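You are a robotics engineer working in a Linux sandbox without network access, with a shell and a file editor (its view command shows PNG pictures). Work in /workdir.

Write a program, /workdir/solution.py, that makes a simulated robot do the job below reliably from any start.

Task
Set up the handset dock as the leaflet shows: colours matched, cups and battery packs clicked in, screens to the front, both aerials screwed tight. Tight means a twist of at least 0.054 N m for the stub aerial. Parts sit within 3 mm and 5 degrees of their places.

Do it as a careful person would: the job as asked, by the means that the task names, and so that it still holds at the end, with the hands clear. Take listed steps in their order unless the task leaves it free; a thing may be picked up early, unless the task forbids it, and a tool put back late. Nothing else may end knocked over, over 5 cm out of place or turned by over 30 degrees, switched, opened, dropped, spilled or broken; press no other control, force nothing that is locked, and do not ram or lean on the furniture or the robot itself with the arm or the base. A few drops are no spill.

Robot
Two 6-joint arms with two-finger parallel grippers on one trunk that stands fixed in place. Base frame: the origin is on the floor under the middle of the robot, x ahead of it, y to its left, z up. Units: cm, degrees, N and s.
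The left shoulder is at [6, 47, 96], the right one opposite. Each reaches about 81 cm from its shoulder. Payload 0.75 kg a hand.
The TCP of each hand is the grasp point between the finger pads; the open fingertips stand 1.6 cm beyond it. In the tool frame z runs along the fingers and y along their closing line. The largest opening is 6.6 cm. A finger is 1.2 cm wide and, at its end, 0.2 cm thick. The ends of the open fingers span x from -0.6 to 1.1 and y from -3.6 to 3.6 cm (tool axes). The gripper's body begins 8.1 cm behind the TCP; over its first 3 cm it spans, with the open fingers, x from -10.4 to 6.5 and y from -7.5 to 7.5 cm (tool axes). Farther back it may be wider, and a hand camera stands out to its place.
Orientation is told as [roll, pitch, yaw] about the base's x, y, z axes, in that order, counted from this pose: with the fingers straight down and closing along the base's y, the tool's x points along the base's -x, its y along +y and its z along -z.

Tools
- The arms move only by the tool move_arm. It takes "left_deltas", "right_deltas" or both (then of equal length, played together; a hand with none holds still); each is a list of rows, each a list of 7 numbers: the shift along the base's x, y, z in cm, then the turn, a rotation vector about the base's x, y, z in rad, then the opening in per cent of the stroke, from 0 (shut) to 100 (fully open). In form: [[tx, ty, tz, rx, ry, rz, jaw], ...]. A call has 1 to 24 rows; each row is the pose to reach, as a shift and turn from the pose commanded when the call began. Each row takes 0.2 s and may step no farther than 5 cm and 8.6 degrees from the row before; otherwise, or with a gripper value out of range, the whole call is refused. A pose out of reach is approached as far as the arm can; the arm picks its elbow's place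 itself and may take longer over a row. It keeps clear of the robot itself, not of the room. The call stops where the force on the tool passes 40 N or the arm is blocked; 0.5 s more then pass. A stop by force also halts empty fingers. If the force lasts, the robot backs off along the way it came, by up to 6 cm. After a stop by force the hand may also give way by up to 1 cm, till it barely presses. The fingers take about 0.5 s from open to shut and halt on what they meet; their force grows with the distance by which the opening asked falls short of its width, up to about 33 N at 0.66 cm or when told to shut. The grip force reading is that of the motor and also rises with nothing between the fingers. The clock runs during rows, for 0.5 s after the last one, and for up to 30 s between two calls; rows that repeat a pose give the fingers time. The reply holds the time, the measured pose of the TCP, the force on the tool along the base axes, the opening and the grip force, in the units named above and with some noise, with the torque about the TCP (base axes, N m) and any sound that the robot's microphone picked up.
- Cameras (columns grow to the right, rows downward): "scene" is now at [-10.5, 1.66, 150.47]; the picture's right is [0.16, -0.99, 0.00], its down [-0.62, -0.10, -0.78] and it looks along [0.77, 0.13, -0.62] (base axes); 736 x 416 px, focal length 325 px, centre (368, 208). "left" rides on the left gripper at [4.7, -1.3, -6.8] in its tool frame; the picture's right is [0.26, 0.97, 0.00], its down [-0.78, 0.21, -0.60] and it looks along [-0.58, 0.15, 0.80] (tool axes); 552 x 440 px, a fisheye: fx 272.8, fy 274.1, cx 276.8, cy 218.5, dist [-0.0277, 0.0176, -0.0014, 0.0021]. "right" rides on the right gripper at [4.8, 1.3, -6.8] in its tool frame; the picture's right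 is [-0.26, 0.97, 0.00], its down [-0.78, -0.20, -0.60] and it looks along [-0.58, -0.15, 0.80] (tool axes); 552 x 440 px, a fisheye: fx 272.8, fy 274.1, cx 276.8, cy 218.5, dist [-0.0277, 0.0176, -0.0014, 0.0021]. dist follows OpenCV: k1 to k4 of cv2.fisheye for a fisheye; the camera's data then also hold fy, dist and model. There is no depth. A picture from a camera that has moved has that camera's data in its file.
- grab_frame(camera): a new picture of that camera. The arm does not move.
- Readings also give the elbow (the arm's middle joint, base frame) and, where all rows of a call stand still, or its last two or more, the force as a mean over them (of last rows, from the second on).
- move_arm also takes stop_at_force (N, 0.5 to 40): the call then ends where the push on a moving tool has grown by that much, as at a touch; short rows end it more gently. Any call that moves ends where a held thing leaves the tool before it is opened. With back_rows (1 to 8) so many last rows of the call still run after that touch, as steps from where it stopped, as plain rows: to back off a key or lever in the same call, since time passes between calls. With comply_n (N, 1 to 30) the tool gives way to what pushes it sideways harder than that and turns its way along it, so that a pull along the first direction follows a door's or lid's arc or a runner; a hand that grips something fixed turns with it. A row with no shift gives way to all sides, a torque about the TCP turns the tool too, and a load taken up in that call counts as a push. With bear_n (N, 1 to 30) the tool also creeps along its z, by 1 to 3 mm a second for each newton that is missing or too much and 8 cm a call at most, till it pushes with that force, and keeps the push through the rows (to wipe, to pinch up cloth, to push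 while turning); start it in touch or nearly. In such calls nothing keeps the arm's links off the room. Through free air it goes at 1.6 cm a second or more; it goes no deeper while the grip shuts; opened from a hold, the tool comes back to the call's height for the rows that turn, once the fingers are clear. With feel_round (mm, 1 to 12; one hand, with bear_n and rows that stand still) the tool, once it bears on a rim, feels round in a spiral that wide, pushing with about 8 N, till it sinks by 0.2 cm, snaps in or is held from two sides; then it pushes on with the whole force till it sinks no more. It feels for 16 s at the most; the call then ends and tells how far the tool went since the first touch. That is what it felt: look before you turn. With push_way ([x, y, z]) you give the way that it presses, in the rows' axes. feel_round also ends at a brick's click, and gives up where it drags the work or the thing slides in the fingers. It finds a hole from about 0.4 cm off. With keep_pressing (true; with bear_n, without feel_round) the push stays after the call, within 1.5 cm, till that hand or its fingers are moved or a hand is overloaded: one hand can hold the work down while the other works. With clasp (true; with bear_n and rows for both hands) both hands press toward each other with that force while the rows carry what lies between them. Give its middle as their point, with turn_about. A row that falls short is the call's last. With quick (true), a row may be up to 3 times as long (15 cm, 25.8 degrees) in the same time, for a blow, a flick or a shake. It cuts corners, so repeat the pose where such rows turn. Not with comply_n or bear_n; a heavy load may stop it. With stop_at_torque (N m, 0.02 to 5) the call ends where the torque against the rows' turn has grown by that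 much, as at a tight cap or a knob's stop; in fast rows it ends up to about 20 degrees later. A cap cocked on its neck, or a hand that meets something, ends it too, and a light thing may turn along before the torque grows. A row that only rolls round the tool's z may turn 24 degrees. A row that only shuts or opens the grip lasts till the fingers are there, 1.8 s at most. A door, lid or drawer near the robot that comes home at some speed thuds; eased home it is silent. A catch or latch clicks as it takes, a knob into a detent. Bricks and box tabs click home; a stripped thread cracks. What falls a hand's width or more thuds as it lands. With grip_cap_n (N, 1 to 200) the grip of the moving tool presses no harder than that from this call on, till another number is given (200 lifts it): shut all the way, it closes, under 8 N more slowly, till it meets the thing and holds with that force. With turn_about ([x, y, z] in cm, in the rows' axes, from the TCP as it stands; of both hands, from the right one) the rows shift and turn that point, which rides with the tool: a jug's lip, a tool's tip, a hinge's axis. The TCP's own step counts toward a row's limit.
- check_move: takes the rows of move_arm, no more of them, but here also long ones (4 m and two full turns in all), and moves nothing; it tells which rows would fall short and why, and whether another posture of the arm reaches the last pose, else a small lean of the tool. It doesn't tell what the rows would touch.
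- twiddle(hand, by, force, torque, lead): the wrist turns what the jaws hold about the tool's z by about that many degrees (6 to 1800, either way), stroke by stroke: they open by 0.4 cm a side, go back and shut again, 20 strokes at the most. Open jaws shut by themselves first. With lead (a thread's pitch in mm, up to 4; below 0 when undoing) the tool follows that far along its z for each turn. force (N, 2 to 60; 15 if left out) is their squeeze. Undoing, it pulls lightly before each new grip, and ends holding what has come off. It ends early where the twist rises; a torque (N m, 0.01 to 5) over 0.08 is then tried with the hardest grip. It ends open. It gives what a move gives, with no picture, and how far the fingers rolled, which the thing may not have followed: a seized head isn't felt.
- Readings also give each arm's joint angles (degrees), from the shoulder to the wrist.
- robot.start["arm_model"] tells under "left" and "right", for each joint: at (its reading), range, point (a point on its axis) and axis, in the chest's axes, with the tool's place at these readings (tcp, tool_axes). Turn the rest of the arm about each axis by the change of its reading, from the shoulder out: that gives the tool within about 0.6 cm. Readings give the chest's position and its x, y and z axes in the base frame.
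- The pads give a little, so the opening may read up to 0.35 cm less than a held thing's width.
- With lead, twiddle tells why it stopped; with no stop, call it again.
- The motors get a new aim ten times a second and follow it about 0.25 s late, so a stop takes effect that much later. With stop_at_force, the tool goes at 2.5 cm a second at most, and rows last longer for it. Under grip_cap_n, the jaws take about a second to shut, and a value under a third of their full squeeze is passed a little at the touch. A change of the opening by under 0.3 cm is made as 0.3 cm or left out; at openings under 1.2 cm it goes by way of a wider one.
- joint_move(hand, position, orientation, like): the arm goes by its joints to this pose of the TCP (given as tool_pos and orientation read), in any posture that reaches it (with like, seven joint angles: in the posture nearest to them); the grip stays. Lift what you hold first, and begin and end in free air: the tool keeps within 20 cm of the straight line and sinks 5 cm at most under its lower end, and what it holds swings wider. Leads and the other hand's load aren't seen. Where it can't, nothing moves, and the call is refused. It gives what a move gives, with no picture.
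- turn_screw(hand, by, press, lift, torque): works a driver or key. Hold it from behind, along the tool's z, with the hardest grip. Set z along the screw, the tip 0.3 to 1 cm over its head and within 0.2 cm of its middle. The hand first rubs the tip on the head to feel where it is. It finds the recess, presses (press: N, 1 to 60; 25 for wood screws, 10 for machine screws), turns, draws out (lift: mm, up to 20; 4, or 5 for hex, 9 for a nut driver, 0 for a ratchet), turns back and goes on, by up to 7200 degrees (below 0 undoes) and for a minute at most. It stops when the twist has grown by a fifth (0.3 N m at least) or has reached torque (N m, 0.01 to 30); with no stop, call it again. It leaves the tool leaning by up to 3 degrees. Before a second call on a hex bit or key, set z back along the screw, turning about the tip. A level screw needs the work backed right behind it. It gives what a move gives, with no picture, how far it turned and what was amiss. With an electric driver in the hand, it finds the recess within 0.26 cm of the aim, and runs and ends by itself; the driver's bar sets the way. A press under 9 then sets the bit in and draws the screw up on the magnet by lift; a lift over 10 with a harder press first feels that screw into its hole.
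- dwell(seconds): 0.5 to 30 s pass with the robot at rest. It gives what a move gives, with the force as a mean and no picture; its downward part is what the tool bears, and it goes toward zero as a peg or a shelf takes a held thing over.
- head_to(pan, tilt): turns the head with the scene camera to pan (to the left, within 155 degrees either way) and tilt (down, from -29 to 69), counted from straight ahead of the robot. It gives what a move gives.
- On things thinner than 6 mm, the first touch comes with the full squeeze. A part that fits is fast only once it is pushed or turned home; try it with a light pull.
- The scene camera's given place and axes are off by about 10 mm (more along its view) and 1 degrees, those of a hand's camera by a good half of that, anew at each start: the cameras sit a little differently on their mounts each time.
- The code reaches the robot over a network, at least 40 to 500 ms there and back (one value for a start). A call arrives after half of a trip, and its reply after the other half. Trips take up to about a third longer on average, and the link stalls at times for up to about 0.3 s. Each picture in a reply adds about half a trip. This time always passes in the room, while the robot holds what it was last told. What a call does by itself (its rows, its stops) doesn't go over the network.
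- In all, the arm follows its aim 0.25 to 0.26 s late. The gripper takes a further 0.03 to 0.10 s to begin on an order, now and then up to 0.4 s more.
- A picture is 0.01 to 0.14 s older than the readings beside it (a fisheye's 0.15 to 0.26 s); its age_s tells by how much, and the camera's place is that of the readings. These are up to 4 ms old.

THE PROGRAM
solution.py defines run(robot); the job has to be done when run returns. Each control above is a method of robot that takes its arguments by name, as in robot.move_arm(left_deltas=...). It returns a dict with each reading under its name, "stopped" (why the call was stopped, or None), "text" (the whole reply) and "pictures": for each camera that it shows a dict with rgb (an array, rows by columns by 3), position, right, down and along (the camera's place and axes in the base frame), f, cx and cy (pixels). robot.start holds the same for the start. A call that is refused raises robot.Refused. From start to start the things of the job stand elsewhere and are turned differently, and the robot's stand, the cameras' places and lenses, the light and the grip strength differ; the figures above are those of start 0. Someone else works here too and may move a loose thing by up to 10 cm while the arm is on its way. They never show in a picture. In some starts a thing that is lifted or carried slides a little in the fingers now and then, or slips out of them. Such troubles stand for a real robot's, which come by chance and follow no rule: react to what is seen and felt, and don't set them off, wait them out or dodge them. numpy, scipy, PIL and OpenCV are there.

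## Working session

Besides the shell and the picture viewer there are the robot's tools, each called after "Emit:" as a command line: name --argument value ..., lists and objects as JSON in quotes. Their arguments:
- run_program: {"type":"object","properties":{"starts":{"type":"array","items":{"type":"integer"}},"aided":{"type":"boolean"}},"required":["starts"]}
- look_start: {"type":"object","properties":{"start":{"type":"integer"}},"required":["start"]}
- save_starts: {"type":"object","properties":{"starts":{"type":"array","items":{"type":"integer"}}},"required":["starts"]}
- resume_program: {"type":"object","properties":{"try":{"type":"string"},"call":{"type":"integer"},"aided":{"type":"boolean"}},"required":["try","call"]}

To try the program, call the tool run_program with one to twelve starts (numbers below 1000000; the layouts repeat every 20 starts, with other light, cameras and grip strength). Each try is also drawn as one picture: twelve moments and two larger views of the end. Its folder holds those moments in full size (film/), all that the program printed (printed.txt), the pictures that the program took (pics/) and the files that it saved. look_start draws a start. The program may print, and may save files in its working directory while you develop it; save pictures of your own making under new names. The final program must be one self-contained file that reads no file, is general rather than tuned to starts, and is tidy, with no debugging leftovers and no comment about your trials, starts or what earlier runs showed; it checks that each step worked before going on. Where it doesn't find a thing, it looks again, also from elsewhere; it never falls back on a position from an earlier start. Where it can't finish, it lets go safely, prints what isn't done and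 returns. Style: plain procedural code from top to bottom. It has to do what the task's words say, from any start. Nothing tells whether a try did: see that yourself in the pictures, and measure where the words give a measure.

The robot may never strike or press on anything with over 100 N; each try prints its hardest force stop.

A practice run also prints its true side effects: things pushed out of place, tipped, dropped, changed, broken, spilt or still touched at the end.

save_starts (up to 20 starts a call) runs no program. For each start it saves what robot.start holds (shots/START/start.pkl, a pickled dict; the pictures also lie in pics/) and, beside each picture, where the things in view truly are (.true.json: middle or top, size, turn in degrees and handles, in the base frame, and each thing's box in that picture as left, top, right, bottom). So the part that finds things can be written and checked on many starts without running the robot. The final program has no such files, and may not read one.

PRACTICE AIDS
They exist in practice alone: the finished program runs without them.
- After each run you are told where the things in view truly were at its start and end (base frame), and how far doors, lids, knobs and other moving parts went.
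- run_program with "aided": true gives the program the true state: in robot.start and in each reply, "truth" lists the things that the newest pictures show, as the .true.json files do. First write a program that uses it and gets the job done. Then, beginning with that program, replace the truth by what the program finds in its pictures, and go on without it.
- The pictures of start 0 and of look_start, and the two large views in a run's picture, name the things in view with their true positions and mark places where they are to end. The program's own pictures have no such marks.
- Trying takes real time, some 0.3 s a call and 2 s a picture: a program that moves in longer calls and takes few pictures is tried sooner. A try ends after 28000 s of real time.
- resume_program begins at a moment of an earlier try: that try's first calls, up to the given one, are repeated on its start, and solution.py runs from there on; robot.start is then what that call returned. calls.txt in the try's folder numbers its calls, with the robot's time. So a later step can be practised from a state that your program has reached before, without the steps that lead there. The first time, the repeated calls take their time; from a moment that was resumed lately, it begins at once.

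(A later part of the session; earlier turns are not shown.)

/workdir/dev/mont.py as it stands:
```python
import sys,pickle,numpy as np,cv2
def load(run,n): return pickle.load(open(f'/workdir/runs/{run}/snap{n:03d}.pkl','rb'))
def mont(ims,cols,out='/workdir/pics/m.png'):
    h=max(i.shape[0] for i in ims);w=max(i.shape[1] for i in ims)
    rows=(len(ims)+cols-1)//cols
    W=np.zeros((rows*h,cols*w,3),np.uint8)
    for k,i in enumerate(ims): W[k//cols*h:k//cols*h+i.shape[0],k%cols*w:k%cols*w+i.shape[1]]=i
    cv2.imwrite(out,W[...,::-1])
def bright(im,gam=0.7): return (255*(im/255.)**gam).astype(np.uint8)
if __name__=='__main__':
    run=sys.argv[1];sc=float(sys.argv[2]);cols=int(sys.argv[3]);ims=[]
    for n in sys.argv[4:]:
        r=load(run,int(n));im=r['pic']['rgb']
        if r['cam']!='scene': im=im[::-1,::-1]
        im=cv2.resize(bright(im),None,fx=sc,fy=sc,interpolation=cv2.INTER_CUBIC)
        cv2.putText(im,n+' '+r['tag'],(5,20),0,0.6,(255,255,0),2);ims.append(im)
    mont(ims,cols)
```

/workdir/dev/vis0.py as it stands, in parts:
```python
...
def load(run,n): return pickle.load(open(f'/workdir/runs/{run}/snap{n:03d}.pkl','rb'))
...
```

View /workdir/start0/pics/000_scene.png

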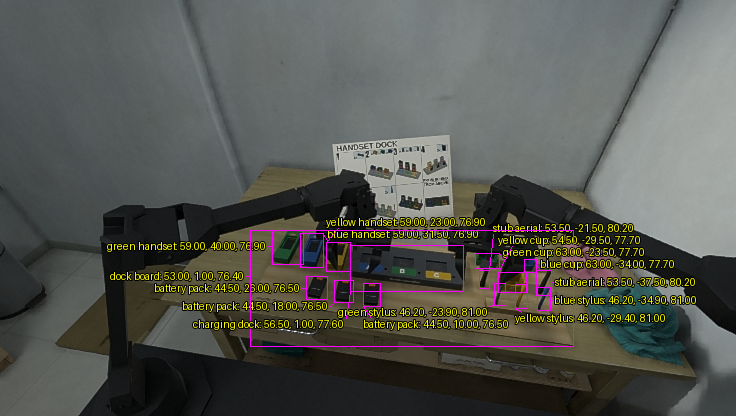

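```bash
cd /workdir; cat dev/x5.py; cat keep/cal.py keep/f2.py; python3 -c "
import pickle;print(pickle.load(open('keep/cams2.pkl','rb'))[2])"; cat shots/0/pics/*scene.true.json | head -c 3000; ls runs runs/012_start30 runs/012_start30/pics
```

```text
def Z(d,p): return T_of(rz(np.radians(d)),p)
def RX(d): return Rot.from_euler('x',d,degrees=True).as_matrix()
def turn(T,p,a): return T_of(np.eye(3),p)@Z(a,[0,0,0])@T_of(np.eye(3),-np.array(p))@T
def run(robot):
    init(robot)
    sync('left',[32,30,104]);sync('right',[32,-30,104])
    jgo('left',P([36,16,98]));jgo('right',P([34,-8,112],[55,0,0])@Z(90,[0,0,0])@Z(180,[0,0,0]))
    jgo('right',T_of(RX(100)@ori([0,0,90]),[33,-2,109]))
    for y in (0,45,90,-90): jgo('left',P([36,16,98],[0,0,y]));snap('right',f'yaw{y}')
    jgo('left',P([32,38,104]));jgo('right',P([34,-20,104],[0,0,0]))
    for p,o in(([26,-12,100],[0,5,0]),([30,-30,100],[0,10,20]),([40,-20,100],[0,-60,25]),([45,-40,100],[0,-50,50])): jgo('right',P(p,o));snap('right','env')
    h='right';jgo(h,P([45,-29,100],[0,0,90]))
    t=truth(h,'blue cup');c=np.array(t['centre']);R=rz(np.radians(t['yaw']+90))@RX(40)@ori([0,0,90]);T=T_of(R,c+[0,0,-.2]-R@[.2,0,1.])
    jgo(h,up(T,[0,0,8]));truth(h,'blue cup')
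    hold=take(h,T,85,'blue cup',(Z(t['yaw']+90,c-[0,0,2.1]),2.1),14)
    W=Z(0,[46.5,-3,75.6+2.22]);jgo(h,up(W@inv(hold),[0,-5,14]));corner(h,hold,W,(1.9,3.1),.7,(1,1));truth(h,'blue cup')
    press(h,hold,W,(6,10,14,18,22,26,30));truth(h,'blue cup');leave(h,85,12);truth(h,'blue cup')
    pickle.dump(g.log,open('log.pkl','wb'))
    # stylus
    jgo(h,P([36,-19,98]));R=rz(np.radians(45))@ori([0,-30,0]);jgo(h,T_of(R,[36,-19,95]));t=truth(h,'green stylus');c=np.array(t['centre'])
    hold=take(h,T_of(R,c+[0,0,4.2]-R@[.2,0,1.]),40,'green stylus',(Z(45,c-[0,0,5]),5),7)
    W=Z(45,[46.5-3.6,-8,78.52]);T=W@inv(hold);reach(h,up(T,[0,0,.4]),5);truth(h,'green stylus')
    for z in (.1,-.2,-.5,-1,-1.5,-2,-2.5,-3): nudge(h,up(T,[0,0,z]),'sty',push=np.zeros(3));part(h,hold,W,z)
    for f in (4,8,14): nudge(h,up(T,[0,0,-2.5]),'sty',push=np.array([0,0,-f]),hold=3);part(h,hold,W,f)
    truth(h,'green stylus');leave(h,40);truth(h,'green stylus')
    # aerial
    R=rz(np.radians(40))@ori([0,-20,0]);jgo(h,T_of(R,[43.5,-16.5,96]));t=truth(h,'stub aerial',np.array([43.5,-16.5,80]));c=np.array(t['centre'])
    hold=take(h,T_of(R,c+[0,0,3.2]-R@[.2,0,1.]),40,'stub aerial',(Z(40,c-[0,0,4.6]),4.6),8)
    W=Z(85,[50.92,-8.8,78.52+1.05]);T=W@inv(hold);reach(h,up(T,[0,0,.4]),4);truth(h,'stub aerial',W[:3,3])
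    for z in (.1,-.2,-.5,-.8): nudge(h,up(T,[0,0,z]),'aer',push=np.zeros(3));part(h,hold,W,z)
    truth(h,'stub aerial',W[:3,3]);pickle.dump(g.log,open('log.pkl','wb'))
    for k in range(16):
        z=now(h)[2,3]-T[2,3];A=up(T,[0,0,z])
        for a in (30,60,90): nudge(h,turn(A,W[:3,3],-a),'turn',push=np.array([0,0,-2.]),n=5)
        nudge(h,turn(up(T,[0,0,now(h)[2,3]-T[2,3]]),W[:3,3],-90),'  servo',push=np.zeros(3));still(h,3,'open',jaw=38);truth(h,'stub aerial',W[:3,3])
        A=up(T,[0,0,-.5])
        for a in (60,30,0): nudge(h,turn(A,W[:3,3],-a),'  servo',n=5)
        servo(h,A,.15,3);still(h,5,'shut',jaw=0,grip_cap_n=8 if k<12 else 16)
    pickle.dump(g.log,open('log.pkl','wb'))
import sys;sys.path.insert(0,'/workdir/dev')
from shapes0 import *; from mont import mont,bright
import json
p=pickle.load(open('/tmp/cams2.pkl','rb'))[2]
truth=json.load(open('/workdir/shots/10/pics/000_scene.true.json'))['things']
for c in('left','right'):
    for t in json.load(open(f'/workdir/shots/10/pics/000_{c}.true.json'))['things']:
        if not any(t['centre']==u['centre'] for u in truth): truth.append(t)
truth=[t for t in truth if t['name'].split()[-1] in('dock','handset','pack','cup','aerial','stylus')]
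S=[(model(s),W) for _,s,W in scene_of(p,truth)];names=[n for n,_,_ in scene_of(p,truth)]
res={}
for run in('006_start10','006_start30'):
  recs={n:load(run,n) for n in range(54)};masks={}
  for cam in('left','right'):
    st=np.stack([r['pic']['rgb'].mean(2) for r in recs.values() if r['cam']==cam]);q=np.percentile(st,90,axis=0)
    m=(q<0.55*np.percentile(q,75)).astype(np.uint8);masks[cam]=cv2.dilate(cv2.morphologyEx(m,cv2.MORPH_OPEN,np.ones((3,3))),np.ones((7,7)))>0
  for n,r in recs.items():
    pic=r['pic'];C=camT(pic)
    for L,sig in((36,24),(30,16),(24,12),(20,8),(12,5),(8,3),(5,1.5),(4,1)):
        Es=[(j,visible_edges(pic,C,S,j,masks[r['cam']])) for j in range(len(S)) if names[j] not in('table',) and 'stylus' not in names[j]]
        Es=[(j,E) for j,E in Es if len(E['idx'])]
        E={k:np.concatenate([e[k] for _,e in Es]) for k in Es[0][1]}
        P=np.vstack([points(S[j][0],S[j][1],C[:3,3],e['idx'])[0] for j,e in Es])
        s,R,w=profiles(pic,E,L)
        for it in range(3):
            f=lambda x:((proj(pic,app(inv(C@expT(x)),P))-E['uv'])*E['n']).sum(1)
            off=f(np.zeros(6));J=np.stack([(f(np.eye(6)[k]*1e-4)-off)/1e-4 for k in range(6)],1)
            t,c=pull(s,R,off,sig);W=w*c
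            x=np.linalg.solve(J.T@(J*W[:,None])+np.diag([1,1,1,400,400,400])*sig**2,J.T@(W*(t-off)));C=C@expT(x)
    res[run,n]=dict(C=C,q=(w*c).sum()/w.sum(),H=J.T@(J*W[:,None]),cam=r['cam'],read=r['read'],C0=camT(pic),tag=r['tag'])
pickle.dump(res,open('/tmp/cal.pkl','wb'));print(np.round([v['q'] for v in res.values()],2))
import sys;sys.path.insert(0,'/workdir/dev')
from vis1 import *; from mont import mont,bright
M0={'left':T_of(Rot.from_rotvec([-0.5441,-0.4184,1.2642]).as_matrix(),[4.664,-1.248,-6.832]),'right':T_of(Rot.from_rotvec([-0.4484,-0.5823,1.7593]).as_matrix(),[4.666,1.298,-6.798])}
P=dict(xc=.25,w0=.55,w1=1.9,zt=1.6,a=0.,b=0.,t0=.2,w2=1.7,t2=1.3,za=-.4,wi=1.15,wj=1.05,zi=-5.45,yh=0.1,zh=-5.95,hs=1.0,xh=.25)
def wire(p,gap):
    xc=p['xc'];yp=lambda z:p['a']+p['b']*(1.6-z)
    V=lambda x,z,t=0:np.array([xc+x,yp(z)+t,z])
    segs=[(V(-p['w0'],p['zt']),V(-p['w1'],-5),24,1,1),(V(-p['w0'],p['zt']),V(p['w0'],p['zt']),8,-1,1),(V(p['w0'],p['zt'],p['t0']),V(p['w2'],-3,p['t2']),24,-1,1),
      (V(0,p['za']),V(-p['wi'],-5.3),16,0,0),(V(0,p['za']),V(p['wj'],-4.3),16,0,0),(V(-.9,p['zi']),V(1,p['zi']),8,0,0)]
    Pt,D,pol,sil=[],[],[],[]
    for s in(1,-1):
        for a,b,n,po,si in segs:
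            t=(np.arange(n)+1)/(n+1);q=a+(b-a)*t[:,None]+[0,gap/2,0];Pt.append(q*[1,s,1]);D.append(np.tile(unit(b-a)*[1,s,1],(n,1)));pol+=[po*s]*n;sil+=[si]*n
        for k in(-1,0,1):
            a=np.arange(8)*np.pi/4;Pt.append(np.c_[p['xh']+k*p['hs']+.09*np.cos(a),np.full(8,s*(gap/2+p['yh'])),p['zh']+.09*np.sin(a)]);D.append(np.c_[-np.sin(a),0*a,np.cos(a)]);pol+=[-s]*8;sil+=[-1]*8
    return np.vstack(Pt),np.vstack(D),np.array(pol),np.array(sil)
def meas(pic,M,p,gap,L,only):
    Pt,D,pol,sil=wire(p,gap);Mi=inv(M);uv=proj(pic,app(Mi,Pt));t=unit(proj(pic,app(Mi,Pt+.01*D))-uv);n=np.c_[-t[:,1],t[:,0]]
    E=dict(uv=uv,n=n,dc=np.outer(SG*pol,[1,1,1])*np.where(sil==1,1.,.4)[:,None],ds=0.*pol)
    s,R,w=profiles(pic,E,L);w=np.where(sil==1,1,.5)*(uv[:,1]<434)*(uv[:,0]>4)*(uv[:,0]<547)*(sil>=only)
    return E,s,R,w
SG=1
sets=[]
for h in M0:
    sets.append((h,[(load('005_start4',n)['pic'],load('005_start4',n)['read'][h+'_finger_gap']) for n in range(6) if load('005_start4',n)['cam']==h]))
    sets.append((h,[(load('004_start2',n)['pic'],6.59) for n in ((0,2,11) if h=='left' else (24,27,22))]))
    for s in range(20): sets.append((h,[(pickle.load(open(f'/workdir/shots/{s}/start.pkl','rb'))['pictures'][h],6.6)]))
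pic=sets[0][1][0][0]
for SG in(1,-1):
    E,s,R,w=meas(pic,M0['left'],P,6.6,30,1);print(SG,[(np.minimum(R,1).max(1)*w)[a:b].mean().round(2) for a,b in((0,24),(24,32),(32,56),(120,144),(144,152),(152,176))])
SG=int(sys.argv[1])
X=np.zeros((len(sets),6));keys=list(P);K=len(keys);p=dict(P)
pri=np.diag(1/np.array([.5,.5,.5,.012,.012,.012])**2)
for L,sig,only,shape in [(60,40,1,0)]*2+[(40,20,1,0)]*2+[(20,10,1,0)]*2+[(12,5,1,1)]*3+[(12,6,0,1)]*4+[(12,6,-1,1)]*4+[(8,3,-1,1)]*4+[(5,1.5,-1,1)]*4:
    N=K+6*len(sets);H=np.zeros((N,N));b=np.zeros(N);qq=[];per=[]
    for i,(h,pics) in enumerate(sets):
        sl=slice(K+6*i,K+6*i+6);H[sl,sl]+=pri;b[sl]-=pri@X[i]
        for pic,gap in pics:
            M=M0[h]@expT(X[i]);E,s,R,w=meas(pic,M,p,gap,L,only)
            f=lambda p,x:((proj(pic,app(inv(M0[h]@expT(x)),wire(p,gap)[0]))-E['uv'])*E['n']).sum(1)
            J=np.zeros((len(w),N))
            if shape:
                for k,kk in enumerate(keys): J[:,k]=f({**p,kk:p[kk]+1e-4},X[i])/1e-4
            for k in range(6): J[:,K+6*i+k]=f(p,X[i]+np.eye(6)[k]*1e-5)/1e-5
            t,c=pull(s,R,0*w,sig);W=w*c;qq.append([W.sum(),w.sum(),(W*t*t).sum()]);W=W/(sig*.7)**2
            H+=J.T@(J*W[:,None]);b+=J.T@(W*t)
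    x=np.linalg.solve(H+np.diag(np.r_[np.full(K,30.),np.zeros(N-K)]),b)
    for k,v in zip(keys,x):p[k]+=v
    X+=x[K:].reshape(-1,6);q=np.sum(qq,0)
print(q[0]/q[1],np.sqrt(q[2]/q[0]),{k:round(float(v),3) for k,v in p.items()});qq=np.array(qq);print((qq[:,0]/qq[:,1]).round(2))
print('mean',X.mean(0).round(3),'std',X.std(0).round(3),'max',np.abs(X).max(0).round(3));print(X[[0,4+2,1,2+2,22,22+6,23,22+4]].round(3))
ims=[]
for i,k in((0,0),(0,2),(1,2),(22,1),(23,0),(30,0)):
    h,pics=sets[i];pic,gap=pics[k];E=meas(pic,M0[h]@expT(X[i]),p,gap,3,0)[0];im=draw(pic,[E],3)[:1000];ims.append(cv2.resize(im,None,fx=.5,fy=.5,interpolation=cv2.INTER_AREA))
mont(ims,2)
{'dh': np.float64(2.9149918576786287), 'py': np.float64(0.9934738251155164), 'px': np.float64(-0.0034077026928348193), 'pw': np.float64(3.1412985283415176), 'pd': np.float64(1.9465121741898266), 'pz': np.float64(0.6775228319444278), 'pitch': np.float64(9.989320072462839), 'lx0': np.float64(-5.0192519413556935), 'lx1': np.float64(-2.3849282807003975), 'ly0': np.float64(-4.104886734174895), 'ly1': np.float64(3.126889388386721), 'hx': np.float64(-3.613320719193114), 'hy': np.float64(-4.98579593623797), 'hr': np.float64(0.42445047040692496), 'sx': np.float64(4.432789620468766), 'sy': np.float64(14.79088743598373), 'sr': np.float64(0.1740746398434304), 'nr': np.float64(0.5182009668896235), 'nh': np.float64(0.2839317610362344), 'sh': np.float64(1.050377897505461), 'cw': np.float64(0.162521824563917), 'cl': np.float64(0.3075449465670908), 'cp': np.float64(0.8005224175499722), 'bz0': np.float64(4.087830802390065), 'bz1': np.float64(10.317496912190348), 'bw': np.float64(1.8859346492053883), 'bd': np.float64(0.8786468414116034), 'bs': np.float64(0.027928865984472293), 'bsd': np.float64(0.7941102654861014), 'oz0': np.float64(10.742028897014249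), 'oz1': np.float64(11.38117138526682), 'ow': np.float64(0.9142305239697672), 'dm': np.float64(0.31882540194775577), 'kh': np.float64(1.1517217681767111), 'kw': np.float64(1.7732581934645681), 'kl': np.float64(3.004083810804643), 'ko0': np.float64(2.254392207237855), 'ko1': np.float64(3.1777687034698157), 'kow': np.float64(0.9693995009941858), 'cf': np.float64(0.7747516248372496), 'ct': np.float64(0.48698847629264086), 'cs': np.float64(0.25271297009608806), 'ch': np.float64(3.866667039305391), 'cfh': np.float64(2.5543885134153044), 'cbh': np.float64(4.199142510704807), 'ar': np.float64(0.5310318396404546), 'acr': np.float64(0.7728025372837574), 'ach': np.float64(1.4011162567375892), 'tr': np.float64(0.371298644958898), 'thr': np.float64(0.48859479444189974), 'th0': np.float64(8.370179821531416), 'rx': np.float64(-10.530016997847644), 'rw': np.float64(1.5091160194389335), 'rl': np.float64(7.990717438745254), 'rh': np.float64(2.138948470344389), 'ry': np.float64(-30.47660602240418)}
{"time_s": 0.0, "things": [{"name": "blue handset", "centre": [59.0, 31.5, 76.9], "size": [5.2, 13.0, 2.6], "yaw": -88.0, "tilt": 0, "foot_top_z": [75.6, 78.2], "box": [300, 233, 323, 267]}, {"name": "blue stylus", "centre": [46.2, -34.9, 81.0], "size": [1.1, 1.1, 10.0], "yaw": -90.0, "tilt": 3, "foot_top_z": [76.0, 86.0], "box": [537, 287, 550, 310]}, {"name": "green handset", "centre": [59.0, 40.0, 76.9], "size": [5.2, 13.0, 2.6], "yaw": -92.0, "tilt": 0, "foot_top_z": [75.6, 78.2], "box": [272, 230, 303, 264]}, {"name": "green stylus", "centre": [46.2, -23.9, 81.0], "size": [1.1, 1.1, 10.0], "yaw": -90.0, "tilt": 3, "foot_top_z": [76.0, 86.0], "box": [494, 283, 505, 305]}, {"name": "yellow handset", "centre": [59.0, 23.0, 76.9], "size": [5.2, 13.0, 2.6], "yaw": -89.0, "tilt": 0, "foot_top_z":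 [75.6, 78.2], "box": [326, 242, 350, 271]}, {"name": "yellow stylus", "centre": [46.2, -29.4, 81.0], "size": [1.1, 1.1, 10.0], "yaw": -90.0, "tilt": 3, "foot_top_z": [76.0, 86.0], "box": [515, 284, 527, 308]}, {"name": "blue cup", "centre": [63.0, -34.0, 77.7], "size": [6.2, 3.8, 4.2], "yaw": -86.0, "tilt": 0, "foot_top_z": [75.6, 79.8], "box": [524, 259, 536, 272]}, {"name": "battery pack", "centre": [44.5, 26.0, 76.5], "size": [4.2, 6.6, 1.8], "yaw": -93.0, "tilt": 0, "foot_top_z": [75.6, 77.4], "box": [306, 276, 327, 299]}, {"name": "green cup", "centre": [63.0, -23.5, 77.7], "size": [6.2, 3.8, 4.2], "yaw": -93.0, "tilt": 0, "foot_top_z": [75.6, 79.8], "box": [475, 253, 499, 268]}, {"name": "battery pack", "centre": [44.5, 18.0, 76.5], "size": [4.2, 6.6, 1.8], "yaw": -88.0, "tilt": 0, "foot_top_z": [75.6, 77.4], "box": [334, 280, 353, 302]}, {"name": "yellow cup", "centre": [54.5, -29.5, 77.7], "size": [6.2, 3.8, 4.2], "yaw": -88.0, "tilt": 0, "foot_top_z": [75.6, 79.8], "box": [498, 272, 526, 292]}, {"name": "battery pack", "centre": [44.5, 10.0, 76.5], "size": [4.2, 6.6, 1.8], "yaw": -86.0, "tilt": 0, "foot_top_z": [75.6, 77.4], "box": [363, 283, 380, 306]}, {"name": "stub aerial", "centre": [53.5, -21.5, 80.2], "size": [1.6, 1.6, 9.2], "yaw": -90.0, "tilt": 0, "foot_top_z": [75.6, 84.8], "box": [479, 270, 489, 288]}, {"name": "stub aerial", "centre": [53.5, -37.5, 80.2], "size": [1.6, 1.6, 9.2], "yaw": -90.0, "tilt": 0, "foot_top_z": [75.6, 84.8], "box": [536, 270, 551, 295]}, {"name": "dock board", "centre": [53.0, 1.0, 76.4], "size": [86.0, 30.0, 2.8], "yaw": -90.0, "tilt": 0, "foot_top_z": [75.0, 77.8], "box": [250, 230, 573, 346]}, {"name": "charging dock", "centre": [56.5, 1.0, 77.6], "size": [33.0, 12.0, 4.0], "yaw": -90.0, "tilt": 0, "foot_top_z": [75.6, 79.6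], "box": [350, 245, 463, 291]}]}runs:
002_start1
003_start2
004_start2
005_start4
006_start10
006_start30
007_start10
008_start10
009_start10
010_start10
011_start10
012_start30

runs/012_start30:
calls.txt
film
film.png
log.txt
pics
printed.txt
snap000.pkl
snap001.pkl
snap002.pkl
snap003.pkl
snap004.pkl
snap005.pkl
snap006.pkl
snap007.pkl
snap008.pkl
snap009.pkl
snap010.pkl
snap011.pkl
solution.py

runs/012_start30/pics:
000_left.json
000_left.png
000_right.json
000_right.png
000_scene.json
000_scene.png
008_right.json
008_right.png
011_right.json
011_right.png
013_right.json
013_right.png
017_right.json
017_right.png
023_right.json
023_right.png
026_right.json
026_right.png
028_right.json
028_right.png
031_right.json
031_right.png
033_right.json
033_right.png
036_right.json
036_right.png
056_right.json
056_right.png
086_right.json
086_right.png
```

```bash
cd /workdir; python3 dev/mont.py 012_start30 1 4 0 1 2 3 4 5 6 7
```

```text
(no output)
```

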